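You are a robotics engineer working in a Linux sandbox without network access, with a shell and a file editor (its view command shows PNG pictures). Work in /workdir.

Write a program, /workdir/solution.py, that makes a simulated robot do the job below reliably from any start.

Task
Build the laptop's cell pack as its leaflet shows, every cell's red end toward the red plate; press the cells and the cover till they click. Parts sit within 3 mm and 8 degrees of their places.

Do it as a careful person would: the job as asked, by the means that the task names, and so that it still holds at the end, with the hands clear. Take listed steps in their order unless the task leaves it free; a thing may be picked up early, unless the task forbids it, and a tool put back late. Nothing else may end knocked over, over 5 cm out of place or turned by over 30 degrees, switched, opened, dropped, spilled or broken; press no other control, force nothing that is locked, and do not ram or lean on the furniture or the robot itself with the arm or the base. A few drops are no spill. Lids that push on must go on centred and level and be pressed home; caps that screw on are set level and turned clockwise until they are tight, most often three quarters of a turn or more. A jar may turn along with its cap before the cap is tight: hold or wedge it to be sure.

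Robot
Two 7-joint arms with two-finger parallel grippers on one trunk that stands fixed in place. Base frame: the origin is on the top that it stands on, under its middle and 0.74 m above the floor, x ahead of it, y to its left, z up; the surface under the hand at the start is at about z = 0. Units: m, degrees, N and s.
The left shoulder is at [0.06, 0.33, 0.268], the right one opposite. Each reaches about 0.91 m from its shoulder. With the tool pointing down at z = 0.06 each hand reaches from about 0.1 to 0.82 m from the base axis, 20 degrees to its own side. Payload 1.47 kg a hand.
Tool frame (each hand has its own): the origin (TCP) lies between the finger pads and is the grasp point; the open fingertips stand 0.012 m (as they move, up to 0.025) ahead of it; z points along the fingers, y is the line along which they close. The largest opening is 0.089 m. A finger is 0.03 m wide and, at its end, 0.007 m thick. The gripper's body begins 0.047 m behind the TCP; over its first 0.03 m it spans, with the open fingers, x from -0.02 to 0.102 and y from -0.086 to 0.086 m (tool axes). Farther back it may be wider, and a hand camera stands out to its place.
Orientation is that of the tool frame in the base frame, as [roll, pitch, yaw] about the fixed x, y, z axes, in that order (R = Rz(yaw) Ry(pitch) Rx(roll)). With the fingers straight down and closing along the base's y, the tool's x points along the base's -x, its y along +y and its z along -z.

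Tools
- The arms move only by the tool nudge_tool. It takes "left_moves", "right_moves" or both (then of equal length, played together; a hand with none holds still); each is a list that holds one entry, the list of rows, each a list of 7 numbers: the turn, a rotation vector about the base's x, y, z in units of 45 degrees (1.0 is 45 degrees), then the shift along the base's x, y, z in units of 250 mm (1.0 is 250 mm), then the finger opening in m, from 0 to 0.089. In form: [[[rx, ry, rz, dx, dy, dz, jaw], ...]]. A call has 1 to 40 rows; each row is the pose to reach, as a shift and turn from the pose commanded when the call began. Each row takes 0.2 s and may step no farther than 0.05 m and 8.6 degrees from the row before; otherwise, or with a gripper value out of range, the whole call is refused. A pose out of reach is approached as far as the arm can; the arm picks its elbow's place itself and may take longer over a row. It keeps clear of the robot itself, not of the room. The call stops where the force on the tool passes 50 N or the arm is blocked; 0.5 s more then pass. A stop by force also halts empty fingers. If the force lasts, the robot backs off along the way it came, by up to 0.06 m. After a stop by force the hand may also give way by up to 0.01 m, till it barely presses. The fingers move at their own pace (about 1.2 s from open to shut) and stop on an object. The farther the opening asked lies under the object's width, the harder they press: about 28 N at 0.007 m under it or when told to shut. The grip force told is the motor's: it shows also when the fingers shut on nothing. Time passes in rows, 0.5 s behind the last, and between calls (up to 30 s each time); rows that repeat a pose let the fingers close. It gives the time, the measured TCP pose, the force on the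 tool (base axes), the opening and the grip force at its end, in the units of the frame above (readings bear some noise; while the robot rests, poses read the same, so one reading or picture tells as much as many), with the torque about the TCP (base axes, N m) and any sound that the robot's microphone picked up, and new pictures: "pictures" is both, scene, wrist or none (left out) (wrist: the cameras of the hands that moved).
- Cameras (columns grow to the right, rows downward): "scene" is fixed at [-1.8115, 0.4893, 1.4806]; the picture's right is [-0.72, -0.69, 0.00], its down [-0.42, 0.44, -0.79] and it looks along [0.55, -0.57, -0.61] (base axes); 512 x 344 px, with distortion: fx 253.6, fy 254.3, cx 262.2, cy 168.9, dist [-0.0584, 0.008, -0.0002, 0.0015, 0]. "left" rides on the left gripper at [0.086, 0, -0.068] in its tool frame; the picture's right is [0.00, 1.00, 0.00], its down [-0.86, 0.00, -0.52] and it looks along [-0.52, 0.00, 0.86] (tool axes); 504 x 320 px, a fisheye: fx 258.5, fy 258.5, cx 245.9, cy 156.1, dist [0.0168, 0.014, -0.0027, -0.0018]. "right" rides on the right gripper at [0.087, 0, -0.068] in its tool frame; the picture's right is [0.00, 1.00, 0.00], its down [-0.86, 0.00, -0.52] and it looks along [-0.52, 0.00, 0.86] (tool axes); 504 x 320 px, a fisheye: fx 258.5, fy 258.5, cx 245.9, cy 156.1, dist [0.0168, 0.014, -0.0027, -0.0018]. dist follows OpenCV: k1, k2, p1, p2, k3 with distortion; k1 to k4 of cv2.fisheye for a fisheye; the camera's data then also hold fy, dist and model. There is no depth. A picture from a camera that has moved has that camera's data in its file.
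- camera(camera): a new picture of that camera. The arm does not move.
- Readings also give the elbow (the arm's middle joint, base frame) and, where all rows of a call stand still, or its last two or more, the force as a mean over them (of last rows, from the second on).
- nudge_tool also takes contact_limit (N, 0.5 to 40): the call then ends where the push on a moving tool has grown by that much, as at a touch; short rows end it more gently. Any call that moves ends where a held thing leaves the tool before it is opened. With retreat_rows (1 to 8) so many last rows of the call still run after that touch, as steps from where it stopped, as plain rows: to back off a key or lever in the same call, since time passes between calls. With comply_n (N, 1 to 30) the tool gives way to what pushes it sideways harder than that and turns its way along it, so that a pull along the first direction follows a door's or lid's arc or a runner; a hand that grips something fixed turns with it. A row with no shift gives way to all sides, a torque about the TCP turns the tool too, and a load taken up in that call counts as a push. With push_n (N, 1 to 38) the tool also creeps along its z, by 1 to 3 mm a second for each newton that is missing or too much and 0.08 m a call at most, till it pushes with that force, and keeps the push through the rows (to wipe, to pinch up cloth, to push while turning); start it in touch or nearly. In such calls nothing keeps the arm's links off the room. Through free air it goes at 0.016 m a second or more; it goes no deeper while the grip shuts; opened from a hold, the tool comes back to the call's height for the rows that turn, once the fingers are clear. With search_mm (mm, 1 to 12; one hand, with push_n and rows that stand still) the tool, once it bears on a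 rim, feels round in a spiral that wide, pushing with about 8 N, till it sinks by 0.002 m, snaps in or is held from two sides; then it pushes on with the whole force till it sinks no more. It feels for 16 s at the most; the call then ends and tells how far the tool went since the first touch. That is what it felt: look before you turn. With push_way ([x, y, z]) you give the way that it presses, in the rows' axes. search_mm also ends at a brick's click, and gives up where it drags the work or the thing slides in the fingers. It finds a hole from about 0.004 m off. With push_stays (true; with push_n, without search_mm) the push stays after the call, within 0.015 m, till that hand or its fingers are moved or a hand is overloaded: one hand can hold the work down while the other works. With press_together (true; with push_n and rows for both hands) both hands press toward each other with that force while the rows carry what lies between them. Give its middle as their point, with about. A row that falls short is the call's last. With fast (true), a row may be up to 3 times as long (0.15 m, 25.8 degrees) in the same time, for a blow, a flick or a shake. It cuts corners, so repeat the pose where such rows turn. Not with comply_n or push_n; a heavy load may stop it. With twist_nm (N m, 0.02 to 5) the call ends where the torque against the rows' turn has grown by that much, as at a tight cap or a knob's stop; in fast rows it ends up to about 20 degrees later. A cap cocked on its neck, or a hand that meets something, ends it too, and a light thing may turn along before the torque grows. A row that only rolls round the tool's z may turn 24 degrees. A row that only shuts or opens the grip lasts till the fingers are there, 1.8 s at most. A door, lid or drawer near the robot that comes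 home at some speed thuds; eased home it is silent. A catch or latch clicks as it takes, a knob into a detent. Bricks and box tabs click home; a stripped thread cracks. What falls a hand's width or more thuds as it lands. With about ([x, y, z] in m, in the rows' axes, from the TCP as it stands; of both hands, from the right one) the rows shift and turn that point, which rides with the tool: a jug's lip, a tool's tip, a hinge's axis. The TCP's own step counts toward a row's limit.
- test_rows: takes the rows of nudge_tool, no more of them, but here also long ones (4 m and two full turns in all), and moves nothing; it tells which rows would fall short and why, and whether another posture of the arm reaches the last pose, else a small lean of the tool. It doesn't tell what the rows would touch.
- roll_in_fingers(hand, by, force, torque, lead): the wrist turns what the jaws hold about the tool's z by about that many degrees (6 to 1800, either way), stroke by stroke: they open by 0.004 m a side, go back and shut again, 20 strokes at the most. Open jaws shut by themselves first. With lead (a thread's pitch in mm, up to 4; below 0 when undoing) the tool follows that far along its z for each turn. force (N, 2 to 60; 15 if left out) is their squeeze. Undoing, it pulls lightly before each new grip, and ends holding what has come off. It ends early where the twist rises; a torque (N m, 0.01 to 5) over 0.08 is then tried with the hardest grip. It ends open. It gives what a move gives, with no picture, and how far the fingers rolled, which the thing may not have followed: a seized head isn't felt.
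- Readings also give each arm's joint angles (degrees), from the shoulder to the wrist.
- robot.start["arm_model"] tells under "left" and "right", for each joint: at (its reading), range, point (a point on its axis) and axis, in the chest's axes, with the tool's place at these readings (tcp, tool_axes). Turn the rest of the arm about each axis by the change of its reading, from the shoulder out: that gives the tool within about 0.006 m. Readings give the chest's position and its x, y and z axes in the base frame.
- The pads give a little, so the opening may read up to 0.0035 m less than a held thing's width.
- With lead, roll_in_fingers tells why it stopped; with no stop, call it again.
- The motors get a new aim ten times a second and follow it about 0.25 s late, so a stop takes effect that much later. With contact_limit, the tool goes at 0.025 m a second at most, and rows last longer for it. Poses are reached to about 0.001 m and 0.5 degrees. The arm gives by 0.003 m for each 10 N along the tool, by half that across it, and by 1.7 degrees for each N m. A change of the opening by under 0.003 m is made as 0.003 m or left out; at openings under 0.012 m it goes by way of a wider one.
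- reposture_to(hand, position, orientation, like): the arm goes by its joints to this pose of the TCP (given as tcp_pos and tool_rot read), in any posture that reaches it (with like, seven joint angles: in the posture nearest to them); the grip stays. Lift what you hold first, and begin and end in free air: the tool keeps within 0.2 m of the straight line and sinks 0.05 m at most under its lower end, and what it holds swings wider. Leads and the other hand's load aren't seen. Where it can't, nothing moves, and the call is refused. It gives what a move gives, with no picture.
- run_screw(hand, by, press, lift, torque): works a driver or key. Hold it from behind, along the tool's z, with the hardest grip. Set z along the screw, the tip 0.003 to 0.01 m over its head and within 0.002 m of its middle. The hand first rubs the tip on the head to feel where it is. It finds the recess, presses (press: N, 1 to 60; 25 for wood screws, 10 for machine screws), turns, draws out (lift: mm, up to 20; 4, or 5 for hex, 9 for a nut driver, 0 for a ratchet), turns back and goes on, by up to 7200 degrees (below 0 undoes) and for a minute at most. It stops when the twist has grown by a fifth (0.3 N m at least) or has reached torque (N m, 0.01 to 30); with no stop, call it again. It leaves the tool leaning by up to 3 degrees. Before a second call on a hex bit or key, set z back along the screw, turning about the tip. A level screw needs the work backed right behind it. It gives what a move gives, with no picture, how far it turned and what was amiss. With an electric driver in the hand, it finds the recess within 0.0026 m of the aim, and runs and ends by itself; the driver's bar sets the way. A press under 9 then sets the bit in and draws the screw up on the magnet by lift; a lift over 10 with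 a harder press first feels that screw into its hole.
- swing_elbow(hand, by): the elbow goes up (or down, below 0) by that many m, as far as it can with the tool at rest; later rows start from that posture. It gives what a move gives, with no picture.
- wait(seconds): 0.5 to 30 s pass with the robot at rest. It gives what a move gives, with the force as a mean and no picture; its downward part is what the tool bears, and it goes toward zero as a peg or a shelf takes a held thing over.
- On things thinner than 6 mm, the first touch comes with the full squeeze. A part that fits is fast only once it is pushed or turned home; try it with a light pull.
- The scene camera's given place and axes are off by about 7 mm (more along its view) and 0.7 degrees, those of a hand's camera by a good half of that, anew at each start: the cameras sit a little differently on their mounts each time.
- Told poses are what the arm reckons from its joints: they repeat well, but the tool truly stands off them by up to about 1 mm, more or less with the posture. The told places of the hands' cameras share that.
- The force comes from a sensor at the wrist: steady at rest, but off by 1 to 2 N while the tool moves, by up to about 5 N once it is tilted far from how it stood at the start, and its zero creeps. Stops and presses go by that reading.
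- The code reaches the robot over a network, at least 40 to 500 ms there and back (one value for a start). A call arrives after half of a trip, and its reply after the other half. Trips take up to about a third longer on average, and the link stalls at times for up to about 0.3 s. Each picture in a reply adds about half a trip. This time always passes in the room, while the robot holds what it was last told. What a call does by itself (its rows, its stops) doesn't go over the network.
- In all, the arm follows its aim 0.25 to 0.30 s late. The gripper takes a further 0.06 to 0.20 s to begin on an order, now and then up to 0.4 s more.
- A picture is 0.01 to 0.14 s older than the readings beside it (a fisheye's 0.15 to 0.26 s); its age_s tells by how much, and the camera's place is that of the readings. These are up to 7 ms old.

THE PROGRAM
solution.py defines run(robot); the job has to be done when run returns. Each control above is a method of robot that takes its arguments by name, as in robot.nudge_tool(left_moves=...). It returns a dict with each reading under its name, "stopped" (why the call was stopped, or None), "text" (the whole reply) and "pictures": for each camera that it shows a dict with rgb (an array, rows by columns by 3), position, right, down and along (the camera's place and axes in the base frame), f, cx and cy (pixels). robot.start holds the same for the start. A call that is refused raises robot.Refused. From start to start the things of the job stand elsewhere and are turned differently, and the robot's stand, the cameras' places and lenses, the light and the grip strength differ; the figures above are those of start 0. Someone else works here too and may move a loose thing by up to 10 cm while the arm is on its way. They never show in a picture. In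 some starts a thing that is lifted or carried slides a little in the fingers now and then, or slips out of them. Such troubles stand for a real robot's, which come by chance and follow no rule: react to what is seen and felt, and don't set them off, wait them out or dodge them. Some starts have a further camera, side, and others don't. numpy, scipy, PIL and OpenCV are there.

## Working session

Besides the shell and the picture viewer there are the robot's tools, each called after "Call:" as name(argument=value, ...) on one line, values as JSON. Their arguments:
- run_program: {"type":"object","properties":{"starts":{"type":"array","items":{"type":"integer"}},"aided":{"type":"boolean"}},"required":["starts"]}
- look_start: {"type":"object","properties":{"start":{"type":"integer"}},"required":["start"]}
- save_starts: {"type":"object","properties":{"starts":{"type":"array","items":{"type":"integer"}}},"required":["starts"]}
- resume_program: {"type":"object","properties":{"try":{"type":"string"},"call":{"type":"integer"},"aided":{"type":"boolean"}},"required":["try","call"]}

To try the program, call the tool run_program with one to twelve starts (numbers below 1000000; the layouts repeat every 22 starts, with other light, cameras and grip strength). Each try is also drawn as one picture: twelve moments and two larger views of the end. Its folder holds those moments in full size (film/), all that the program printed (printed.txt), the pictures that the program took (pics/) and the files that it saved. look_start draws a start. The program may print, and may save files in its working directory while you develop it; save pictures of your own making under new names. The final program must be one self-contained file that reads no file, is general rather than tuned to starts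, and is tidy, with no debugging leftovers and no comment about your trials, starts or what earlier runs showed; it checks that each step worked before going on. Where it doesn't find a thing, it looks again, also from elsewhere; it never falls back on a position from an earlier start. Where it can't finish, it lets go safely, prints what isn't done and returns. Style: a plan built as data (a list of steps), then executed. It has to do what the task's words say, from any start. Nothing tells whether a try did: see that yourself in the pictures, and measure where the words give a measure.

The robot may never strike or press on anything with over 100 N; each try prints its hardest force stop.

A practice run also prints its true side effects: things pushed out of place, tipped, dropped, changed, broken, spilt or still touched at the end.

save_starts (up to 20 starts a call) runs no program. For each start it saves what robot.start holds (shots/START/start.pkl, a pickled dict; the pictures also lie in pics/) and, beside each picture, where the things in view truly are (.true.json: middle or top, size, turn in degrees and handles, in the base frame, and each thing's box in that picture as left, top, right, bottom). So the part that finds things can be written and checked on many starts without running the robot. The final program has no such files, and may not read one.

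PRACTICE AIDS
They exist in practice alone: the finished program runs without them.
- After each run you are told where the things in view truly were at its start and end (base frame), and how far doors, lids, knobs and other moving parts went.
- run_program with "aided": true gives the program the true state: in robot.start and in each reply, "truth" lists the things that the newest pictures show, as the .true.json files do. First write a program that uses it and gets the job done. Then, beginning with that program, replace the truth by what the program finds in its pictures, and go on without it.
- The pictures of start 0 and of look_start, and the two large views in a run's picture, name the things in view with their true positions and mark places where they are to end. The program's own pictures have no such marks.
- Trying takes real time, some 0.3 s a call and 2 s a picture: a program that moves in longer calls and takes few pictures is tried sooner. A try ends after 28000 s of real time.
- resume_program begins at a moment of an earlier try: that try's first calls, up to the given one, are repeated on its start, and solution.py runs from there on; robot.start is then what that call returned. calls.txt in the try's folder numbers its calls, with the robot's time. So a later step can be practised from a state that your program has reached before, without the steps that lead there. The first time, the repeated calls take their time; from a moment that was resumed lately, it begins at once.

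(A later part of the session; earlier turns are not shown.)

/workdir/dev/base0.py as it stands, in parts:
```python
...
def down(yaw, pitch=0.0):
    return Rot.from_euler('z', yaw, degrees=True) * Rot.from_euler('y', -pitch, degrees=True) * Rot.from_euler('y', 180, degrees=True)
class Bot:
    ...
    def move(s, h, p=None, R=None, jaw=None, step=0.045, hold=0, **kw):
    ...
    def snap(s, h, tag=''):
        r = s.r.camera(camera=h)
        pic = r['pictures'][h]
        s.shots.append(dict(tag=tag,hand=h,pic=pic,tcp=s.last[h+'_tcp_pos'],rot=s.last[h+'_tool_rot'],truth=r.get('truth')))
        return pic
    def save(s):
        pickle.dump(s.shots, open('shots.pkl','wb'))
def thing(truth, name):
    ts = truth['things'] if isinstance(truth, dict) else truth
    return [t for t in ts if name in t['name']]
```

View /workdir/tmp/m.png

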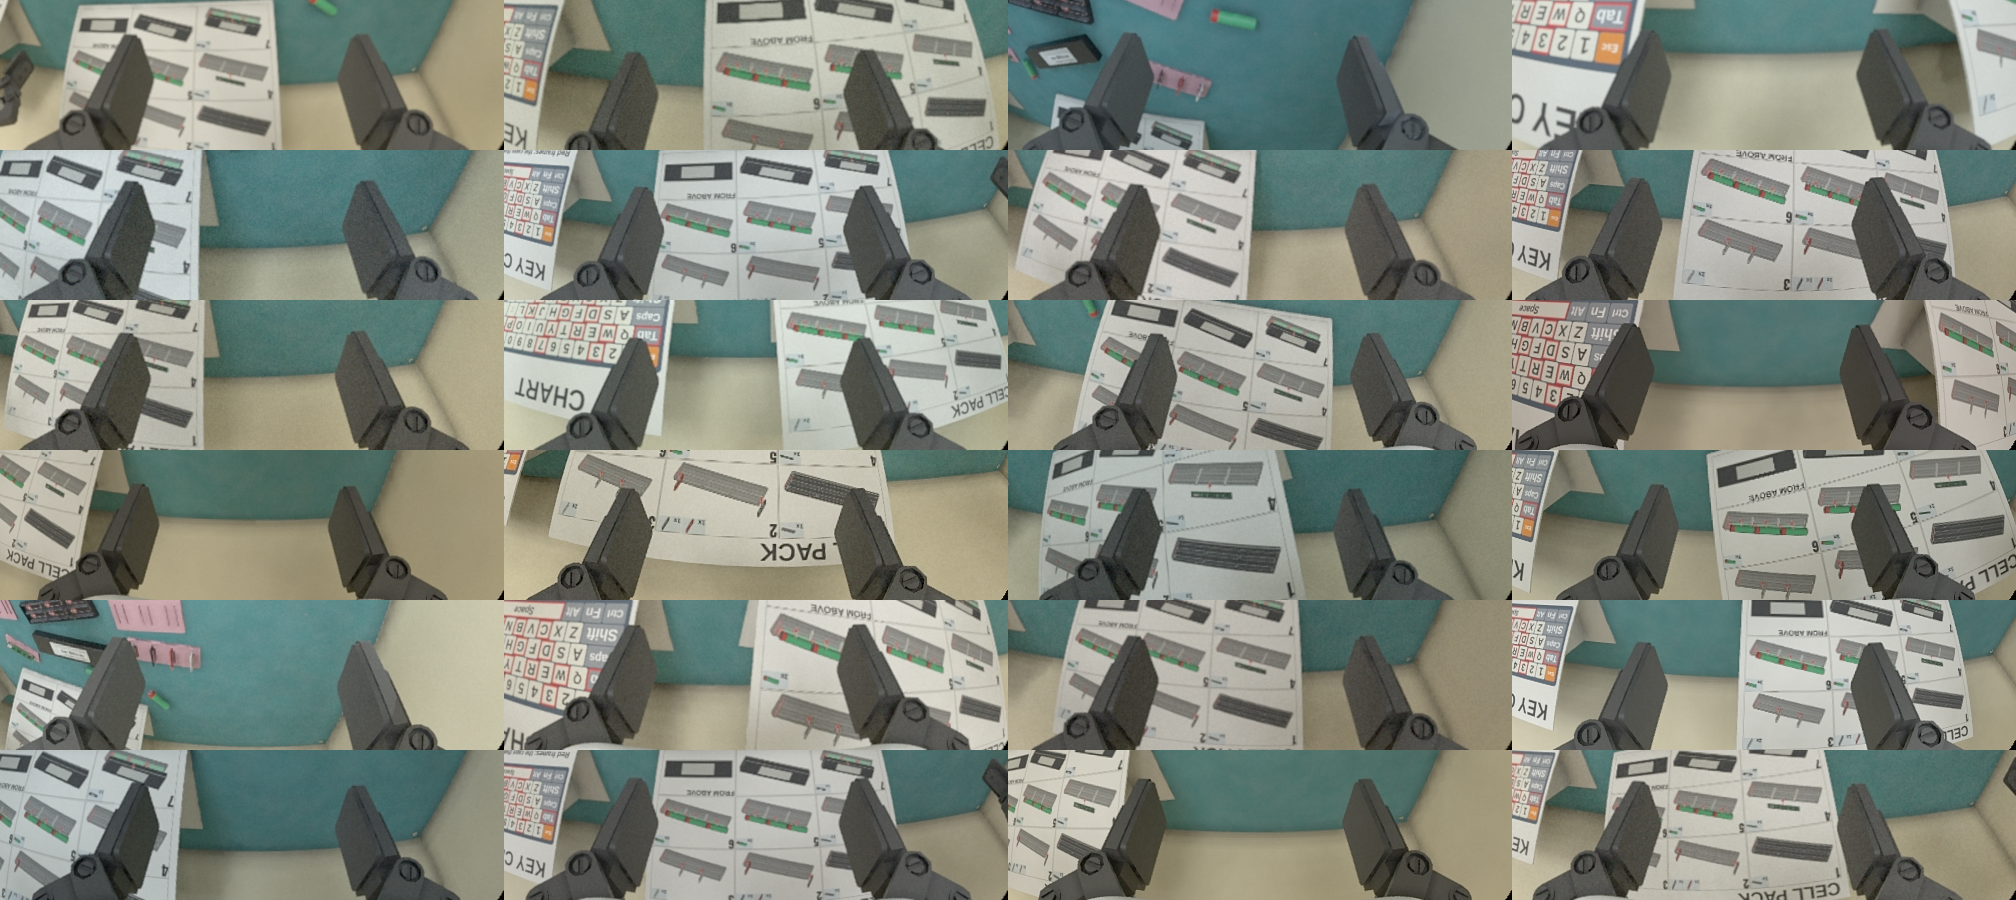

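```bash
cd /workdir; cat > dev/kin0.py <<'E'
import numpy as np
SIDE = {'left': 1.0, 'right': -1.0}
UPPER = np.array([0.0525, 0.0, 0.293]); FORE = np.array([-0.0775, 0.0, 0.3425]); HAND = np.array([-0.076, 0.0, 0.2468])
LIMITS = np.radians([[-175, 175], [-116, 118], [-175, 175], [-3, 181], [-175, 175], [-95, 178], [-175, 175]])
FLIP = np.diag([-1.0, -1.0, 1.0])
def rz(a):
    c, s, o = np.cos(a), np.sin(a), np.zeros_like(a, float)
    return np.moveaxis(np.array([[c, -s, o], [s, c, o], [o, o, o + 1]]), (0, 1), (-2, -1))
def ry(a):
    c, s, o = np.cos(a), np.sin(a), np.zeros_like(a, float)
    return np.moveaxis(np.array([[c, o, s], [o, o + 1, o], [-s, o, c]]), (0, 1), (-2, -1))
def shoulder(hand): return np.array([0.06, 0.33 * SIDE[hand], 0.268])
def signs(hand): return np.array([-SIDE[hand], 1, -SIDE[hand], 1, -SIDE[hand], 1, -SIDE[hand]])
def fk(hand, q):
    q = np.asarray(q) * signs(hand)
    r3 = rz(q[..., 0]) @ ry(q[..., 1]) @ rz(q[..., 2]); r4 = r3 @ ry(q[..., 3])
    r6 = r4 @ rz(q[..., 4]) @ ry(q[..., 5])
    e = shoulder(hand) + r3 @ UPPER; w = e + r4 @ FORE
    return e, w, w + r6 @ HAND, r6 @ rz(q[..., 6]) @ FLIP
def ik(hand, p, R, step=2.0):
    q7 = np.radians(np.arange(-174, 174.1, step))
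    r6 = R @ FLIP @ rz(-q7)
    d = p - r6 @ HAND - shoulder(hand)
    a, b = np.linalg.norm(UPPER), np.linalg.norm(FORE)
    out = []
    with np.errstate(invalid='ignore'):
        q4 = np.arctan2(UPPER[0], UPPER[2]) - np.arctan2(FORE[0], FORE[2]) + np.arccos(((d * d).sum(1) - a * a - b * b) / (2 * a * b))
        d4 = ry(-q4) @ UPPER + FORE
        d6 = np.einsum('nij,ni->nj', r6, d)
        for branch in (1, -1):
            q6 = np.arctan2(-d6[:, 0], d6[:, 2]) + branch * np.arccos(d4[:, 2] / np.hypot(d6[:, 0], d6[:, 2]))
            d5 = np.einsum('nij,nj->ni', ry(q6), d6)
            q5 = np.arctan2(-d5[:, 1] / d4[:, 0], d5[:, 0] / d4[:, 0])
            r3 = r6 @ ry(-q6) @ rz(-q5) @ ry(-q4)
            for s in (1, -1):
                out.append(np.stack([np.arctan2(s * r3[:, 1, 2], s * r3[:, 0, 2]), s * np.arccos(r3[:, 2, 2]),
                                     np.arctan2(s * r3[:, 2, 1], -s * r3[:, 2, 0]), q4, q5, (q6 + np.pi) % (2 * np.pi) - np.pi, q7], 1))
    q = np.vstack(out) * signs(hand)
    return q[((q > LIMITS[:, 0]) & (q < LIMITS[:, 1])).all(1)]
E
cat > tools/k2.py <<'E'
import sys; sys.path.insert(0,'dev')
from kin0 import *; from base0 import down
import pickle
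np.set_printoptions(precision=3,suppress=True,linewidth=160)
st=pickle.load(open('shots/4/start.pkl','rb'))
for h in SIDE:
    e,w,p,R=fk(h,np.radians(st[h+'_joint angles'])); print(e,st[h+'_elbow'],p,st[h+'_tcp_pos'])
    q=ik(h,p,R); print(len(q),abs(fk(h,q)[2]-p).max(),abs(fk(h,q)[3]-R).max())
for r in (0.12,0.154,0.2,0.25,0.4,0.68):
  for yaw in (0,90,180):
    q=ik('left',np.array([0.06+r,0.33,0.03]),down(yaw).as_matrix())
    if not len(q): print(r,yaw,'none'); continue
    m=np.degrees(np.minimum(q-LIMITS[:,0],LIMITS[:,1]-q).min(1)); e=fk('left',q)[0]
    sc=np.minimum(m,20)+30*e[:,2]
    for k in np.argsort(-sc)[:1]: print(r,yaw,len(q),np.degrees(q[k]).round(),m[k].round(),e[k])
E
python3 tools/k2.py
```

```text
[0.057 0.304 0.565] [0.057, 0.3052, 0.5648] [0.068 0.73  0.29 ] [0.0686, 0.7302, 0.2906]
219 5.551115123125783e-16 9.54097911787244e-16
[ 0.154 -0.252  0.539] [0.1539, -0.2512, 0.539] [0.461 0.041 0.243] [0.4608, 0.0408, 0.2418]
142 4.718447854656915e-16 8.745174723268079e-16
0.12 0 180 [ 141.   13. -151.  170. -163.  -23.  -26.] 11.0 [0.057 0.295 0.564]
0.12 90 170 [-141.   13.  151.  170.  163.  -23.  116.] 11.0 [0.057 0.365 0.564]
0.12 180 180 [ 141.   13. -151.  170. -163.  -23.  154.] 11.0 [0.057 0.295 0.564]
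0.154 0 184 [ 113.   11. -124.  164. -157.  -24.  -32.] 17.0 [0.09  0.288 0.561]
0.154 90 174 [-113.   11.  124.  164.  157.  -24.  122.] 17.0 [0.09  0.372 0.561]
0.154 180 184 [ 113.   11. -124.  164. -157.  -24.  148.] 17.0 [0.09  0.288 0.561]
0.2 0 220 [-74.  11.  83. 155. 155. -26.  32.] 20.0 [0.127 0.374 0.555]
0.2 90 214 [-74.  11.  83. 155. 155. -26. 122.] 20.0 [0.127 0.374 0.555]
0.2 180 220 [  74.   11.  -83.  155. -155.  -26.  148.] 20.0 [0.127 0.286 0.555]
0.25 0 256 [-46.  15.  54. 145. 154. -29.  30.] 21.0 [0.163 0.376 0.543]
0.25 90 263 [  46.   15.  -54.  145. -154.  -29.   60.] 21.0 [0.163 0.284 0.543]
0.25 180 263 [-134.  -15.  126.  145. -154.  -29.  150.] 21.0 [0.163 0.284 0.543]
0.4 0 220 [ 116.  -21. -120.  142.  -36.   33. -154.] 21.0 [0.159 0.427 0.532]
0.4 90 229 [ -0.  10.   0. 144.  -0.  27. -90.] 37.0 [0.161 0.33  0.548]
0.4 180 229 [ -0.  10.   0. 144.  -0.  27.  -0.] 37.0 [0.161 0.33  0.548]
0.68 0 66 [-147.  -80.  105.   61.   74.   82.  154.] 21.0 [0.332 0.214 0.304]
0.68 90 73 [ -0.  56.   0.  66.  -0.  58. -90.] 62.0 [0.332 0.33  0.39 ]
0.68 180 73 [-0. 56.  0. 66. -0. 58. -0.] 62.0 [0.332 0.33  0.39 ]
```

```bash
cd /workdir; cat > dev/base1.py <<'E'
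def best_q(h, p, R, q0=None, std=False):
    q = ik(h, np.array(p,float), R.as_matrix())
    if not len(q): return None
    m = np.degrees(np.minimum(q-LIMITS[:,0], LIMITS[:,1]-q).min(1)); e = fk(h,q)[0]
    sc = np.minimum(m,15)+60*e[:,2] - 3*(abs(q[:,4])>2.2) - 1.0*abs(q[:,2])
    if q0 is not None: sc -= 0.3*abs(q-np.radians(q0)).sum(1)
    return np.degrees(q[np.argmax(sc)])
def repost(b, h, p, R, like=None):
    like = best_q(h,p,R,b.last[h+'_joint angles']) if like is None else like
    if like is None: print('no ik',p); return False
    try:
        t=b.last['time_s']
        b.last = b.r.reposture_to(hand=h, position=[float(v) for v in p], orientation=[float(v) for v in R.as_euler('xyz',degrees=True)], like=[float(v) for v in like])
        print(h,'REP',np.round(p,3),np.round(like),'->',b.last[h+'_joint angles'],b.last[h+'_tcp_pos'],b.last['stopped'],'dt %.1f'%(b.last['time_s']-t))
        return True
    except b.r.Refused as e:
        print(h,'REP refused',np.round(p,3),np.round(like),e); return False
E
cat dev/base0.py dev/kin0.py dev/base1.py > solution.py; cat >> solution.py <<'E'
def run(robot):
    b = Bot(robot)
    b.move('right', [0.35,-0.25,0.3])
    c=np.array([0.213,0.35,0])
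    r=robot.test_rows(left_moves=[[[0,0,0,-0.7,-0.72,-0.6,0.089],[0,0,0,-0.7,-0.72,-1.1,0.089]]]); print(r)
    for yaw in (172,82,-8,-98):
        if repost(b,'left',c+[0,0,0.2],down(yaw),best_q('left',c+[0,0,0.1],down(yaw),b.last['left_joint angles'])):
            b.move('left',c+[0,0,0.12],down(yaw),jaw=0.03)
            b.move('left',c+[0,0,0.05],down(yaw),contact_limit=10); 
            if b.last['stopped']: print(b.last['text'])
            b.snap('left')
            b.move('left',c+[0.014,0.1,0.05],down(yaw))
            b.move('left',c+[-0.014,-0.1,0.05],down(yaw))
            b.move('left',c+[0,0,0.2],down(yaw))
    print(b.last['text'])
    b.save()
E
```

```text
(no output)
```

Call:
run_program(starts=[2], aided=true)

```text
start 2: the program ran to its end; ended at 42 s after 24 calls; force stops 0; side effects: none; picture: runs/005_start2/film.png
truly, at the start (base frame, m): lower battery shell middle [0.213, 0.35, 0.006], turned -98.0 degrees; black contact plate middle [0.358, 0.498, 0.014], turned -87.0 degrees; white contact plate middle [0.354, 0.578, 0.014], turned -87.0 degrees; white contact plate middle [0.36, 0.458, 0.014], turned -87.0 degrees; red contact plate middle [0.356, 0.538, 0.014], turned -87.0 degrees; green guard board middle [0.354, 0.102, 0.014], turned -98.0 degrees; green lithium cell middle [0.17, 0.54, 0.009], turned -18.0 degrees; green lithium cell middle [0.457, 0.525, 0.009], turned -18.0 degrees; green lithium cell middle [0.481, 0.331, 0.009], turned -65.0 degrees; green lithium cell middle [0.337, 0.224, 0.009], turned 17.0 degrees; green lithium cell middle [0.143, 0.151, 0.009], turned -124.0 degrees; green lithium cell middle [0.226, 0.229, 0.009], turned -5.0 degrees; battery cover middle [0.466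, 0.07, 0.01], turned -94.0 degrees; pink plate rack middle [0.357, 0.518, 0.006], turned -87.0 degrees; pink cell rest middle [0.258, 0.55, 0.004], turned -90.0 degrees; pink board rack middle [0.354, 0.102, 0.006], turned -98.0 degrees
truly, at the end (base frame, m): lower battery shell middle [0.213, 0.35, 0.006], turned -98.0 degrees; black contact plate middle [0.358, 0.498, 0.014], turned -87.0 degrees; white contact plate middle [0.36, 0.458, 0.014], turned -87.0 degrees; green guard board middle [0.354, 0.102, 0.014], turned -98.0 degrees; green lithium cell middle [0.17, 0.54, 0.009], turned -18.0 degrees; green lithium cell middle [0.457, 0.525, 0.009], turned -18.0 degrees; green lithium cell middle [0.481, 0.331, 0.009], turned -65.0 degrees; green lithium cell middle [0.337, 0.224, 0.009], turned 17.0 degrees; green lithium cell middle [0.143, 0.151, 0.009], turned -124.0 degrees; green lithium cell middle [0.226, 0.229, 0.009], turned -5.0 degrees; battery cover middle [0.466, 0.07, 0.01], turned -94.0 degrees; pink cell rest middle [0.258, 0.55, 0.004], turned -90.0 degrees; space bar middle [0.367, -0.276, 0.006], turned -92.0 degrees; pink plate rack middle [0.357, 0.518, 0.006], turned -87.0 degrees; blue desk keyboard middle [0.272, -0.3, 0.013], turned -90.0 degrees; enter keycap middle [0.369, -0.163, 0.006], turned -84.0 degrees
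9.3, 151.8, -159.8, -65.6, 38.3] [0.213, 0.3506, 0.2003] None dt 2.5
left -> [0.213 0.35  0.12 ] err [-0.1 -1.  -0.4] 0.1 J [-59.1, -31.2, 36.0, 160.3, -156.0, -48.5, 38.3] F [0.3, -0.3, -0.1] gap 0.0295 None
left -> [0.213 0.35  0.05 ] err [0.1 1.1 0.4] 0.1 J [-65.1, -15.8, 46.0, 163.6, -156.5, -29.6, 41.2] F [0.2, -0.1, -0.1] gap 0.0295 None
left -> [0.227 0.45  0.05 ] err [-0.2 -0.6 -0.1] 0.4 J [-110.9, -2.4, 73.9, 152.3, -175.6, -28.2, 41.1] F [0.2, 0.1, 0.0] gap 0.0295 None
left -> [0.199 0.25  0.05 ] err [ 17.9 129.5  -0.4] 0.3 J [-86.8, -18.0, 56.5, 162.6, -150.3, -30.7, 24.5] F [0.2, 0.1, -0.5] gap 0.0295 None
left -> [0.213 0.35  0.2  ] err [ 0.4 -0.5  0.4] 0.4 J [-59.0, -40.5, 29.6, 152.0, -159.1, -65.8, 37.5] F [0.1, -0.1, -0.1] gap 0.0295 None
left REP refused [0.213 0.35  0.2  ] [ -53.  -25.   34.  161. -159.  -42.  -46.] it found no way there; nothing moved
left REP [0.213 0.35  0.2  ] [ -53.  -25.   34.  161. -159.  -42. -136.] -> [-56.5, -39.3, 28.4, 151.9, -160.5, -65.2, -140.3] [0.2123, 0.3497, 0.1997] None dt 4.5
left -> [0.213 0.35  0.12 ] err [ 0.3 -0.1  0.2] 0.1 J [-58.2, -30.7, 35.5, 160.0, -156.8, -48.4, -140.7] F [0.0, -0.2, 0.2] gap 0.0295 None
left -> [0.213 0.35  0.05 ] err [0.3 0.5 0.2] 0.1 J [-62.7, -15.0, 44.9, 163.3, -158.3, -29.3, -136.0] F [0.0, 0.1, 0.0] gap 0.0295 None
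left -> [0.227 0.45  0.05 ] err [-0.2 -0.4  0.1] 0.2 J [-106.8, -1.9, 69.9, 152.2, -176.4, -28.3, -138.0] F [0.1, 0.1, -0.3] gap 0.0295 None
left -> [0.199 0.25  0.05 ] err [ 18.2 128.2  -0.2] 0.1 J [-86.4, -17.8, 56.2, 162.6, -150.3, -30.9, -155.6] F [0.3, -0.1, 0.0] gap 0.0295 None
left -> [0.213 0.35  0.2  ] err [-0.6  0.9  0. ] 0.3 J [-62.2, -41.7, 30.8, 152.4, -157.9, -66.5, -145.3] F [0.1, 0.1, 0.1] gap 0.0295 None
time_s: 42.0
left_tcp_pos: [0.2124, 0.3509, 0.2]
left_tool_rot: [179.7, 0.0, 82.0]
left_force: [0.1, 0.1, 0.1]
left_moment: [-0.02, 0.01, 0.0]
left_finger_gap: 0.0295
left_grasp_force: 0.1
left_joint angles: [-62.2, -41.7, 30.8, 152.4, -157.9, -66.5, -145.3]
left_elbow: [0.0079, 0.175, 0.5168]
right_tcp_pos: [0.3501, -0.2502, 0.3]
right_tool_rot: [180.0, 0.1, 179.9]
right_force: [0.1, 0.1, 0.0]
right_moment: [-0.01, 0.02, -0.01]
right_finger_gap: 0.0888
right_grasp_force: 0.1
right_joint angles: [19.3, -35.3, -2.9, 136.5, -1.8, 78.7, -162.7]
right_elbow: [-0.059, -0.3737, 0.537]
left joints allow a turn about the tool's z of: [60.0, 0.0]
chest position: [0.0, -0.0001, 0.2682]
chest axes: [[1.0, 0.0, 0.0], [0.0, 1.0, 0.0], [0.0, 0.0, 1.0]]
```

```bash
cd /workdir; head -14 runs/005_start2/printed.txt | cut -c1-900
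```

```text
right -> [ 0.35 -0.25  0.3 ] err [-0.2 -0.5 -0.1] 0.1 J [19.2, -35.5, -3.0, 136.7, -1.7, 78.6, -162.8] F [0.1, 0.1, 0.2] gap 0.0888 None
{'stopped': None, 'text': "left hand would fall short: row 1, 2 (row 1: the arm would meet the robot's body; short by 0.023 m and 0.0 degrees; no clear posture reaches the last pose from here; it does with the tool turned by [-21.0, 21.0, 0.0] degrees about the base axes)", 'left hand would fall short': "row 1, 2 (row 1: the arm would meet the robot's body; short by 0.023 m and 0.0 degrees; no clear posture reaches the last pose from here; it does with the tool turned by [-21.0, 21.0, 0.0] degrees about the base axes)", 'truth': [{'name': 'lower battery shell', 'centre': [0.213, 0.35, 0.006], 'size': [0.218, 0.058, 0.012], 'yaw': -98.0, 'tilt': 0, 'foot_top_z': [0.0, 0.012]}, {'name': 'black contact plate', 'centre': [0.358, 0.498, 0.014], 'size': [0.003, 0.047, 0.018], 'yaw': -87.0, 'tilt': 0, 'foot_top_z': [0.005, 0.023]}, {'name': 'white contact plate', 'centre': [0.354, 0.578, 0.014]
left REP [0.213 0.35  0.2  ] [ -53.  -25.   34.  161. -159.  -42.  134.] -> [-58.9, -40.2, 29.7, 152.0, -159.5, -65.7, 127.9] [0.2124, 0.3503, 0.1996] None dt 4.7
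left -> [0.213 0.35  0.12 ] err [ 0.  -0.2  0.4] 0.2 J [-60.4, -31.8, 36.4, 160.3, -155.3, -49.0, 126.7] F [0.0, 0.2, 0.1] gap 0.0295 None
left -> [0.213 0.35  0.05 ] err [ 0.5 -0.3 -0.2] 0.1 J [-67.2, -16.4, 47.9, 163.8, -154.8, -29.8, 129.1] F [0.1, 0.2, 0.3] gap 0.0295 None
left -> [0.227 0.45  0.05 ] err [-0.6  0.4  0.1] 0.5 J [-113.7, -2.7, 76.1, 152.2, -174.9, -28.4, 130.3] F [0.1, 0.1, 0.0] gap 0.0295 None
left -> [0.199 0.25  0.05 ] err [ 18.6 128.6   0.3] 0.4 J [-87.1, -18.5, 57.0, 162.6, -149.6, -31.2, 114.1] F [-0.1, 0.0, -0.1] gap 0.0295 None
left -> [0.213 0.35  0.2  ] err [-0.7 -0.4 -0.1] 0.2 J [-62.6, -41.9, 31.3, 152.4, -157.6, -66.7, 124.6] F [0.4, 0.0, -0.1] gap 0.0295 None
left REP [0.213 0.35  0.2  ] [ -53.  -25.   34.  161. -159.  -42.   44.] -> [-58.3, -39.8, 29.3, 151.8, -159.8, -65.6, 38.3] [0.213, 0.3506, 0.2003] None dt 2.5
left -> [0.213 0.35  0.12 ] err [-0.1 -1.  -0.4] 0.1 J [-59.1, -31.2, 36.0, 160.3, -156.0, -48.5, 38.3] F [0.3, -0.3, -0.1] gap 0.0295 None
left -> [0.213 0.35  0.05 ] err [0.1 1.1 0.4] 0.1 J [-65.1, -15.8, 46.0, 163.6, -156.5, -29.6, 41.2] F [0.2, -0.1, -0.1] gap 0.0295 None
left -> [0.227 0.45  0.05 ] err [-0.2 -0.6 -0.1] 0.4 J [-110.9, -2.4, 73.9, 152.3, -175.6, -28.2, 41.1] F [0.2, 0.1, 0.0] gap 0.0295 None
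left -> [0.199 0.25  0.05 ] err [ 17.9 129.5  -0.4] 0.3 J [-86.8, -18.0, 56.5, 162.6, -150.3, -30.7, 24.5] F [0.2, 0.1, -0.5] gap 0.0295 None
left -> [0.213 0.35  0.2  ] err [ 0.4 -0.5  0.4] 0.4 J [-59.0, -40.5, 29.6, 152.0, -159.1, -65.8, 37.5] F [0.1, -0.1, -0.1] gap 0.0295 None
```

View /workdir/runs/005_start2/film.png

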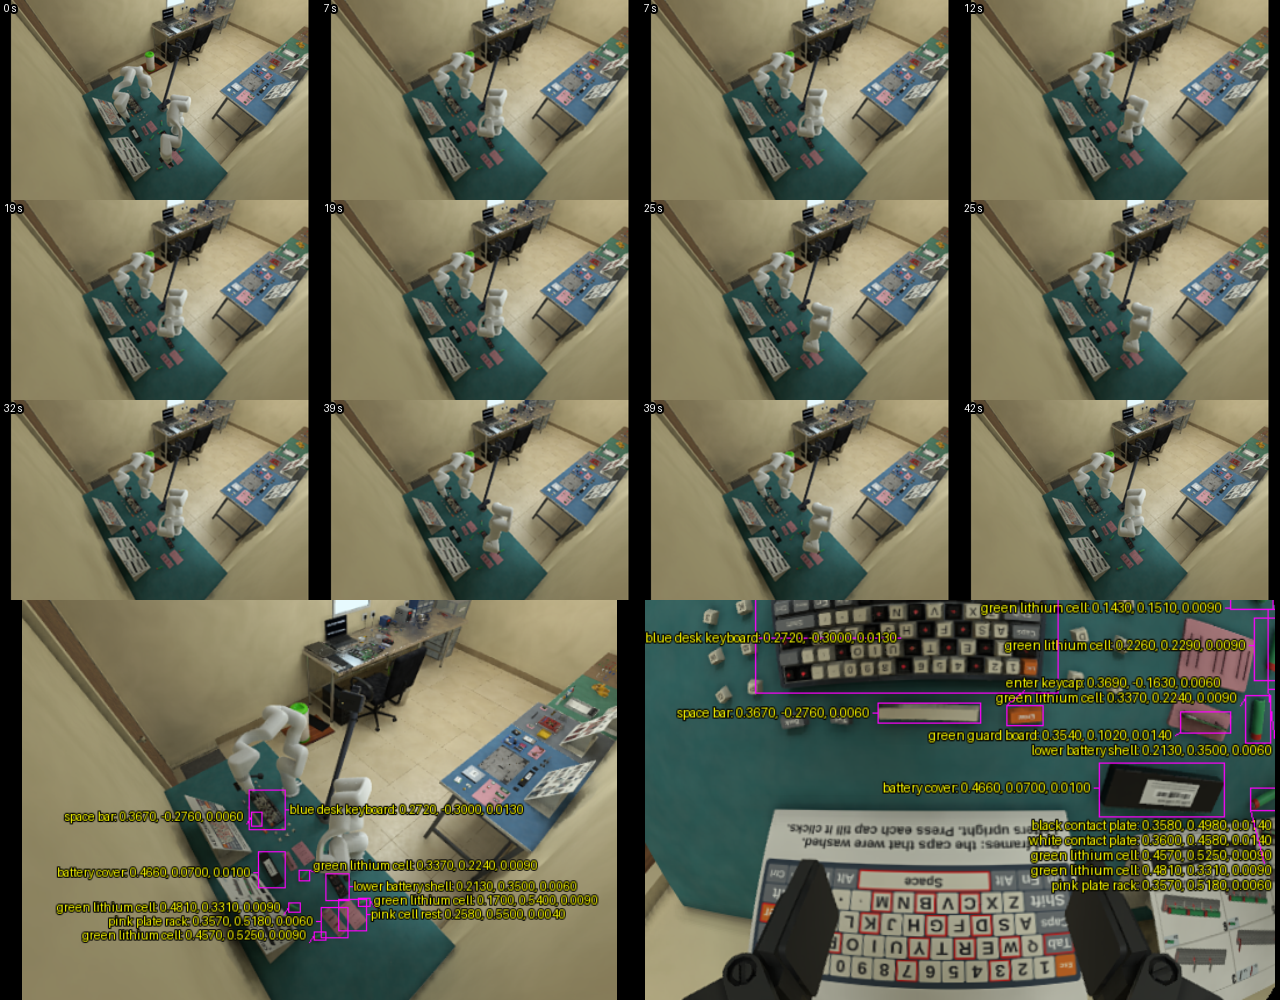

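```bash
cd /workdir; sed -i "s/self_dummy//; s/tcp=s.last\[h+'_tcp_pos'\],rot=s.last\[h+'_tool_rot'\]/tcp=s.last[h+'_tcp_pos'],rot=s.last[h+'_tool_rot'],q=s.last[h+'_joint angles'],gap=s.last[h+'_finger_gap'],keys=list(r.keys())/" dev/base0.py
cat dev/base0.py dev/kin0.py dev/base1.py > solution.py; cat >> solution.py <<'E'
def run(robot):
    b = Bot(robot)
    sh = thing(robot.start['truth'],'lower')[0]; c=np.array(sh['centre'])*[1,1,0]; yaw0=sh['yaw']+90
    for h,o in (('left','right'),('right','left')):
        b.move(o,[0.3,0.36*SIDE[o],0.3],jaw=0.089)
        for dy in (0,90,180,270):
            yaw=yaw0+dy; f=Rot.from_euler('z',yaw,degrees=True).as_matrix()
            if not repost(b,h,c+[0,0,0.16],down(yaw)): continue
            for off in ([(0.04,0,0.11),(0.03,0.05,0.045),(0.03,-0.05,0.045)] if dy%180==0 else [(0.08,0,0.12),(-0.02,0,0.045),(0.08,0,0.045)]):
                b.move(h,c+f@off,down(yaw),hold=3); b.last=robot.wait(seconds=0.5); b.snap(h,'shell')
            b.move(h,c+[0,0,0.16],down(yaw))
        repost(b,h,[0.25,0.0,0.3],down(180))
        for jaw in (0.089,0.06,0.04,0.018,0.0):
            b.move(h,[0.25,0.0,0.3],down(180),jaw=jaw,hold=8); b.snap(h,'fingers')
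        repost(b,h,[0.3,0.36*SIDE[h],0.3],down(90*SIDE[o]))
    print(b.shots[-1]['keys'])
    b.save()
E
```

```text
(no output)
```

Call:
run_program(starts=[11,17,19], aided=true)

```text
start 11: the program ran to its end; ended at 157 s after 114 calls; force stops 0; side effects: none; picture: runs/006_start11/film.png
truly, at the start (base frame, m): lower battery shell middle [0.267, -0.054, 0.006], turned -92.0 degrees; black contact plate middle [0.372, 0.166, 0.014], turned -92.0 degrees; white contact plate middle [0.374, 0.246, 0.014], turned -92.0 degrees; white contact plate middle [0.371, 0.126, 0.014], turned -92.0 degrees; red contact plate middle [0.373, 0.206, 0.014], turned -92.0 degrees; green guard board middle [0.417, -0.297, 0.014], turned -101.0 degrees; green lithium cell middle [0.144, 0.247, 0.009], turned 19.0 degrees; green lithium cell middle [0.466, 0.079, 0.009], turned 80.0 degrees; green lithium cell middle [0.147, -0.001, 0.009], turned -73.0 degrees; green lithium cell middle [0.421, 0.056, 0.009], turned 85.0 degrees; green lithium cell middle [0.436, -0.089, 0.009], turned 158.0 degrees; green lithium cell middle [0.161, -0.131, 0.009], turned 138.0 degrees; battery cover middle [0.355, -0.07, 0.01], turned -88.0 degrees; pink plate rack middle [0.373, 0.186, 0.006], turned -92.0 degrees; pink cell rest middle [0.258, 0.15, 0.004], turned -90.0 degrees; battery leaflet middle [0.635, -0.17, 0.133], turned -79.0 degrees
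truly, at the end (base frame, m): lower battery shell middle [0.267, -0.054, 0.006], turned -92.0 degrees; black contact plate middle [0.372, 0.166, 0.014], turned -92.0 degrees; white contact plate middle [0.374, 0.246, 0.014], turned -92.0 degrees; white contact plate middle [0.371, 0.126, 0.014], turned -92.0 degrees; red contact plate middle [0.373, 0.206, 0.014], turned -92.0 degrees; green guard board middle [0.417, -0.297, 0.014], turned -101.0 degrees; green lithium cell middle [0.144, 0.247, 0.009], turned 19.0 degrees; green lithium cell middle [0.466, 0.079, 0.009], turned 80.0 degrees; green lithium cell middle [0.147, -0.001, 0.009], turned -73.0 degrees; green lithium cell middle [0.421, 0.056, 0.009], turned 85.0 degrees; green lithium cell middle [0.436, -0.089, 0.009], turned 158.0 degrees; green lithium cell middle [0.161, -0.131, 0.009], turned 138.0 degrees; battery cover middle [0.355, -0.07, 0.01], turned -88.0 degrees; pink cell rest middle [0.258, -0.29, 0.004], turned -90.0 degrees; letter m keycap middle [0.274, -0.452, 0.006], turned -105.0 degrees; letter y keycap middle [0.326, -0.452, 0.006], turned 80.0 degrees
 0.2, 148.2, 0.1, 50.8, 145.1] F [0.2, -0.1, 0.0] gap 0.0888 None
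right REP [ 0.267 -0.054  0.16 ] [ 56. -19.  -3. 148.  -1.  51.  56.] -> [55.4, -19.0, -2.3, 147.9, -0.9, 51.1, 55.6] [0.2672, -0.0537, 0.1601] None dt 2.7
right -> [ 0.227  -0.0526  0.11  ] err [ 0.1 -0.5 -0.6] 0.1 J [57.4, -17.1, 1.6, 156.0, 0.8, 41.1, 60.2] F [0.2, 0.0, 0.0] gap 0.0888 None
right -> [ 0.2353 -0.1029  0.045 ] err [-0.5 -0.2  0.2] 0.3 J [53.7, -12.1, -1.5, 166.0, -0.6, 26.0, 55.1] F [-0.1, -0.2, 0.0] gap 0.0888 None
right -> [ 0.2388 -0.003   0.045 ] err [0.  0.3 0.2] 0.2 J [56.9, 2.9, 4.3, 149.1, -0.5, 27.9, 63.6] F [0.3, -0.2, -0.1] gap 0.0888 None
right -> [ 0.267 -0.054  0.16 ] err [-0.3  0.1  0.6] 0.3 J [55.0, -19.3, -1.8, 148.2, -0.7, 50.8, 55.7] F [0.1, -0.3, 0.0] gap 0.0888 None
right REP [ 0.267 -0.054  0.16 ] [ 56. -19.  -3. 148.  -1.  51. -34.] -> [56.4, -19.0, -3.2, 148.0, -1.4, 51.1, -33.7] [0.2671, -0.0543, 0.1599] None dt 2.6
right -> [ 0.2642 -0.134   0.12  ] err [-0.3  0.2 -0.1] 0.1 J [51.1, -28.4, -7.9, 162.6, -5.1, 45.7, -40.3] F [0.3, -0.3, -0.1] gap 0.0888 None
right -> [ 0.2677 -0.034   0.045 ] err [0. 0. 0.] 0.1 J [57.2, 1.2, -2.3, 151.3, 0.3, 27.4, -33.4] F [0.1, -0.5, -0.1] gap 0.0888 None
right -> [ 0.2642 -0.134   0.045 ] err [0.3 0.2 0.2] 0.1 J [50.2, -12.8, -7.4, 166.6, -3.4, 26.1, -41.9] F [0.1, -0.4, -0.4] gap 0.0888 None
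right -> [ 0.267 -0.054  0.16 ] err [-0.6  0.1  0.9] 0.1 J [54.1, -19.2, -0.9, 148.0, -0.3, 51.1, -34.6] F [0.5, -0.5, 0.0] gap 0.0888 None
right REP [0.25 0.   0.3 ] [ 60. -19.   0. 124.   0.  75.  60.] -> [55.6, -19.1, 3.9, 124.2, 1.2, 74.9, 59.1] [0.2496, -0.0002, 0.3003] None dt 2.7
right -> [0.25 0.   0.3 ] err [-0.4 -0.3  0. ] 0.1 J [55.6, -19.1, 3.9, 124.2, 1.2, 74.9, 59.0] F [0.2, -0.6, -0.2] gap 0.0888 None
right -> [0.25 0.   0.3 ] err [0.5 0.7 0.2] 0.4 J [55.6, -18.9, 3.8, 124.1, 1.2, 74.8, 58.5] F [0.1, -0.4, -0.2] gap 0.0601 None
right -> [0.25 0.   0.3 ] err [-0.2  0.1 -1. ] 0.4 J [55.5, -19.1, 3.7, 124.5, 1.7, 74.6, 58.6] F [0.3, -0.4, -0.4] gap 0.0399 None
right -> [0.25 0.   0.3 ] err [ 0.1 -0.5  0.3] 0.1 J [55.5, -19.1, 3.9, 124.2, 1.2, 74.9, 58.9] F [0.2, -0.5, -0.3] gap 0.0181 None
right -> [0.25 0.   0.3 ] err [ 0.1 -0.4  0.3] 0.1 J [55.5, -19.1, 3.9, 124.2, 1.2, 74.9, 58.9] F [0.2, -0.4, -0.2] gap 0.0 None
right REP [ 0.3  -0.36  0.3 ] [ -9. -48.   1. 144.   1.  84.  82.] -> [-9.6, -47.9, 1.5, 143.5, 1.3, 84.5, 81.1] [0.2999, -0.3604, 0.2998] None dt 2.5
['stopped', 'text', 'taken', 'truth', 'pictures']

start 17: the program ran to its end; ended at 160 s after 114 calls; force stops 0; side effects: none; picture: runs/006_start17/film.png
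truly, at the start (base frame, m): lower battery shell middle [0.269, -0.082, 0.006], turned -92.0 degrees; black contact plate middle [0.402, 0.12, 0.014], turned -94.0 degrees; white contact plate middle [0.408, 0.2, 0.014], turned -94.0 degrees; white contact plate middle [0.4, 0.08, 0.014], turned -94.0 degrees; red contact plate middle [0.405, 0.16, 0.014], turned -94.0 degrees; green guard board middle [0.351, -0.308, 0.014], turned -96.0 degrees; green lithium cell middle [0.225, 0.291, 0.009], turned 100.0 degrees; green lithium cell middle [0.281, 0.311, 0.009], turned 120.0 degrees; green lithium cell middle [0.154, 0.094, 0.013], turned 172.0 degrees; green lithium cell middle [0.442, -0.16, 0.009], turned 74.0 degrees; green lithium cell middle [0.162, -0.015, 0.009], turned 48.0 degrees; green lithium cell middle [0.506, -0.256, 0.009], turned 93.0 degrees; battery cover middle [0.363, -0.086, 0.01], turned -91.0 degrees; pink plate rack middle [0.404, 0.14, 0.006], turned -94.0 degrees; battery leaflet middle [0.632, 0.032, 0.133], turned -101.0 degrees; pink board rack middle [0.351, -0.308, 0.006], turned -96.0 degrees
truly, at the end (base frame, m): lower battery shell middle [0.269, -0.082, 0.006], turned -92.0 degrees; black contact plate middle [0.402, 0.12, 0.014], turned -94.0 degrees; white contact plate middle [0.408, 0.2, 0.014], turned -94.0 degrees; white contact plate middle [0.4, 0.08, 0.014], turned -94.0 degrees; red contact plate middle [0.405, 0.16, 0.014], turned -94.0 degrees; green guard board middle [0.351, -0.308, 0.014], turned -96.0 degrees; green lithium cell middle [0.225, 0.291, 0.009], turned 100.0 degrees; green lithium cell middle [0.281, 0.311, 0.009], turned 120.0 degrees; green lithium cell middle [0.154, 0.094, 0.013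], turned 172.0 degrees; green lithium cell middle [0.442, -0.16, 0.009], turned 74.0 degrees; green lithium cell middle [0.162, -0.015, 0.009], turned 48.0 degrees; green lithium cell middle [0.506, -0.256, 0.009], turned 93.0 degrees; battery cover middle [0.363, -0.086, 0.01], turned -91.0 degrees; pink board rack middle [0.351, -0.308, 0.006], turned -96.0 degrees; pink cell rest middle [0.258, -0.29, 0.004], turned -90.0 degrees; letter m keycap middle [0.274, -0.452, 0.006], turned -105.0 degrees
9, 2.3, 152.0, 1.4, 51.6, 140.9] F [0.4, 0.1, -0.1] gap 0.0889 None
right REP [ 0.269 -0.082  0.16 ] [ 50. -24.  -0. 152.  -0.  52.  52.] -> [48.4, -23.5, 1.4, 151.6, 0.8, 52.0, 51.1] [0.2691, -0.0821, 0.1602] None dt 2.6
right -> [ 0.229  -0.0806  0.11  ] err [ 0.2 -0.3 -0.1] 0.3 J [50.7, -22.3, 5.7, 160.2, 2.8, 42.0, 55.9] F [0.3, 0.3, 0.3] gap 0.0889 None
right -> [ 0.2373 -0.1309  0.045 ] err [-0.3  0.4  0. ] 0.3 J [47.0, -16.2, 1.6, 169.7, 1.7, 26.5, 49.0] F [0.1, 0.4, 0.5] gap 0.0889 None
right -> [ 0.2408 -0.031   0.045 ] err [-0.4  0.2 -0.6] 0.3 J [49.8, -0.6, 9.1, 153.6, -0.1, 27.1, 61.2] F [0.3, 0.0, 0.2] gap 0.0889 None
right -> [ 0.269 -0.082  0.16 ] err [ 0.1 -0.4  0. ] 0.2 J [48.0, -23.7, 1.9, 151.8, 0.9, 51.7, 51.3] F [0.2, 0.4, 0.1] gap 0.0889 None
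right REP [ 0.269 -0.082  0.16 ] [ 50. -24.  -0. 152.  -0.  52. -38.] -> [50.8, -23.7, -0.8, 151.9, -0.5, 51.6, -37.7] [0.2688, -0.0821, 0.1597] None dt 2.6
right -> [ 0.2662 -0.162   0.12  ] err [-0.2  0.3  0.7] 0.3 J [45.1, -32.7, -6.6, 165.2, -4.6, 47.6, -45.4] F [0.2, 0.0, 0.1] gap 0.0889 None
right -> [ 0.2697 -0.062   0.045 ] err [ 0.2 -0.2  0.1] 0.2 J [51.6, -2.1, 0.4, 155.4, -0.4, 26.9, -35.7] F [0.2, 0.4, 0.2] gap 0.0889 None
right -> [ 0.2662 -0.162   0.045 ] err [-0.3 -0.2 -0.6] 0.2 J [44.2, -16.4, -6.1, 170.0, -3.9, 26.2, -46.2] F [0.2, 0.3, 0.1] gap 0.0889 None
right -> [ 0.269 -0.082  0.16 ] err [-0.3  0.2  0.2] 0.1 J [49.3, -23.6, 0.7, 151.8, 0.2, 51.7, -38.3] F [0.4, 0.4, 0.3] gap 0.0889 None
right REP [0.25 0.   0.3 ] [ 60. -19.   0. 124.   0.  75.  60.] -> [61.5, -19.0, -1.4, 124.3, -0.2, 74.7, 60.3] [0.2504, 0.0004, 0.3] None dt 2.8
right -> [0.25 0.   0.3 ] err [-0.6 -0.9 -0.2] 0.4 J [61.5, -19.2, -1.0, 124.4, -0.7, 74.9, 60.7] F [0.3, 0.1, -0.1] gap 0.0889 None
right -> [0.25 0.   0.3 ] err [ 0.4  0.5 -0.2] 0.4 J [61.4, -19.0, -1.3, 124.3, -0.1, 74.7, 60.2] F [0.5, 0.1, 0.0] gap 0.0598 None
right -> [0.25 0.   0.3 ] err [-0.7  0.1  0.1] 0.4 J [61.4, -19.0, -0.9, 124.2, -0.7, 74.9, 60.7] F [0.3, 0.3, 0.1] gap 0.0399 None
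right -> [0.25 0.   0.3 ] err [ 0.5 -0.   0.2] 0.4 J [61.4, -19.1, -1.3, 124.3, -0.1, 74.7, 60.1] F [0.2, 0.2, 0.2] gap 0.0178 None
right -> [0.25 0.   0.3 ] err [ 0.4 -0.   0.2] 0.3 J [61.3, -19.3, -1.1, 124.6, -0.5, 74.4, 60.4] F [0.4, 0.3, 0.2] gap 0.0 None
right REP [ 0.3  -0.36  0.3 ] [ -5. -48.  -1. 144.  -1.  84.  84.] -> [-6.6, -47.9, -0.5, 143.5, -0.2, 84.6, 83.0] [0.2997, -0.3605, 0.3003] None dt 2.8
['stopped', 'text', 'taken', 'truth', 'pictures']

start 19: the program ran to its end; ended at 166 s after 114 calls; force stops 0; side effects: none; picture: runs/006_start19/film.png
truly, at the start (base frame, m): lower battery shell middle [0.266, -0.129, 0.006], turned -88.0 degrees; black contact plate middle [0.362, 0.105, 0.014], turned -94.0 degrees; white contact plate middle [0.368, 0.185, 0.014], turned -94.0 degrees; white contact plate middle [0.359, 0.065, 0.014], turned -94.0 degrees; red contact plate middle [0.365, 0.145, 0.014], turned -94.0 degrees; green guard board middle [0.364, -0.345, 0.014], turned -71.0 degrees; green lithium cell middle [0.08, 0.19, 0.009], turned -40.0 degrees; green lithium cell middle [0.12, 0.091, 0.009], turned 103.0 degrees; green lithium cell middle [0.458, 0.062, 0.009], turned -68.0 degrees; green lithium cell middle [0.449, -0.145, 0.009], turned 105.0 degrees; green lithium cell middle [0.15, -0.048, 0.009], turned -135.0 degrees; green lithium cell middle [0.16, -0.308, 0.009], turned -106.0 degrees; battery cover middle [0.351, -0.093, 0.01], turned -88.0 degrees; pink plate rack middle [0.363, 0.125, 0.006], turned -94.0 degrees; pink board rack middle [0.364, -0.345, 0.006], turned -71.0 degrees; pink cell rest middle [0.258, 0.1, 0.004], turned -90.0 degrees
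truly, at the end (base frame, m): lower battery shell middle [0.266, -0.129, 0.006], turned -88.0 degrees; black contact plate middle [0.362, 0.105, 0.014], turned -94.0 degrees; white contact plate middle [0.368, 0.185, 0.014], turned -94.0 degrees; white contact plate middle [0.359, 0.065, 0.014], turned -94.0 degrees; red contact plate middle [0.365, 0.145, 0.014], turned -94.0 degrees; green guard board middle [0.364, -0.345, 0.014], turned -71.0 degrees; green lithium cell middle [0.08, 0.19, 0.009], turned -40.0 degrees; green lithium cell middle [0.12, 0.091, 0.009], turned 103.0 degrees; green lithium cell middle [0.458, 0.062, 0.009], turned -68.0 degrees; green lithium cell middle [0.449, -0.145, 0.009], turned 105.0 degrees; green lithium cell middle [0.15, -0.048, 0.009], turned -135.0 degrees; green lithium cell middle [0.16, -0.308, 0.009], turned -106.0 degrees; battery cover middle [0.351, -0.093, 0.01], turned -88.0 degrees; pink cell rest middle [0.258, -0.34, 0.004], turned -90.0 degrees; pink board rack middle [0.364, -0.345, 0.006], turned -71.0 degrees; letter m keycap middle [0.274, -0.502, 0.006], turned -105.0 degrees
 54.0, 130.0] F [-0.3, 0.3, -0.3] gap 0.0889 None
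right REP [ 0.266 -0.129  0.16 ] [ 44. -32.   1. 158.   0.  54.  42.] -> [43.4, -32.1, 0.7, 157.9, 0.7, 54.2, 41.6] [0.2662, -0.1293, 0.16] None dt 2.7
right -> [ 0.226  -0.1304  0.11  ] err [ 0.1 -0.2  0. ] 0.2 J [46.2, -32.8, 4.6, 167.5, 3.7, 45.3, 45.6] F [-0.3, 0.2, -0.2] gap 0.0889 None
right -> [ 0.2378 -0.18    0.045 ] err [-0.6  0.9  0. ] 0.2 J [40.2, -24.5, 0.4, 176.1, 0.0, 28.5, 38.7] F [-0.5, 0.0, -0.4] gap 0.0889 None
right -> [ 0.2343 -0.0801  0.045 ] err [-0.1 -0.3  0. ] 0.4 J [46.3, -8.7, 9.6, 162.6, 3.0, 25.9, 50.7] F [-0.2, -0.1, 0.0] gap 0.0889 None
right -> [ 0.266 -0.129  0.16 ] err [-0.4 -0.1 -0.6] 0.3 J [41.6, -32.5, 2.7, 158.2, 1.8, 53.9, 40.7] F [-0.4, -0.3, -0.2] gap 0.0889 None
right REP [ 0.266 -0.129  0.16 ] [ 44. -32.   1. 158.   0.  54. -48.] -> [43.3, -32.2, 0.8, 158.0, 0.8, 54.1, -48.2] [0.2661, -0.129, 0.1597] None dt 2.8
right -> [ 0.2688 -0.209   0.12  ] err [-0.3  0.5  0. ] 0.5 J [36.0, -40.1, -6.4, 169.6, -5.8, 50.3, -57.6] F [-0.1, 0.1, -0.2] gap 0.0889 None
right -> [ 0.2653 -0.109   0.045 ] err [-0.5 -0.2 -0.2] 0.2 J [45.1, -9.1, 2.3, 163.1, 0.5, 25.9, -44.9] F [-0.5, -0.3, 0.3] gap 0.0889 None
right -> [ 0.2688 -0.209   0.045 ] err [ 0.5 -0.5  0.2] 0.3 J [35.1, -22.3, -7.1, 174.3, -5.2, 28.1, -58.8] F [-0.4, -0.1, -0.2] gap 0.0889 None
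right -> [ 0.266 -0.129  0.16 ] err [-1.1 -0.1 -0.2] 0.2 J [42.9, -32.5, 1.5, 158.2, 1.0, 54.1, -48.2] F [-0.6, 0.0, -0.3] gap 0.0889 None
right REP [0.25 0.   0.3 ] [ 60. -19.   0. 124.   0.  75.  60.] -> [61.2, -19.1, -0.9, 124.3, -0.5, 74.6, 60.7] [0.2503, 0.0007, 0.3002] None dt 3.1
right -> [0.25 0.   0.3 ] err [-0.4 -0.8 -0.3] 0.5 J [61.3, -19.2, -1.2, 124.5, -0.1, 74.8, 59.8] F [-0.5, 0.0, -0.1] gap 0.0889 None
right -> [0.25 0.   0.3 ] err [-0.2  0.4 -0.3] 0.2 J [61.2, -19.1, -0.9, 124.4, -0.5, 74.6, 60.7] F [-0.3, -0.1, 0.0] gap 0.0601 None
right -> [0.25 0.   0.3 ] err [ 0.6 -0.2  0.9] 0.2 J [61.2, -19.1, -0.9, 124.2, -0.5, 74.7, 60.5] F [-0.3, 0.1, -0.1] gap 0.04 None
right -> [0.25 0.   0.3 ] err [ 0.1 -0.  -0.2] 0.3 J [61.2, -19.0, -1.1, 124.3, 0.0, 74.7, 60.3] F [0.0, -0.2, -0.3] gap 0.018 None
right -> [0.25 0.   0.3 ] err [ 0.3 -0.1 -0.2] 0.3 J [61.2, -18.9, -1.0, 124.2, -0.3, 74.9, 60.0] F [-0.3, 0.1, 0.3] gap 0.0 None
right REP [ 0.3  -0.36  0.3 ] [ -5. -48.  -1. 144.  -1.  84.  84.] -> [-6.7, -48.2, -0.5, 143.7, -0.2, 84.3, 83.2] [0.2997, -0.3608, 0.2995] None dt 2.8
['stopped', 'text', 'taken', 'truth', 'pictures']
```

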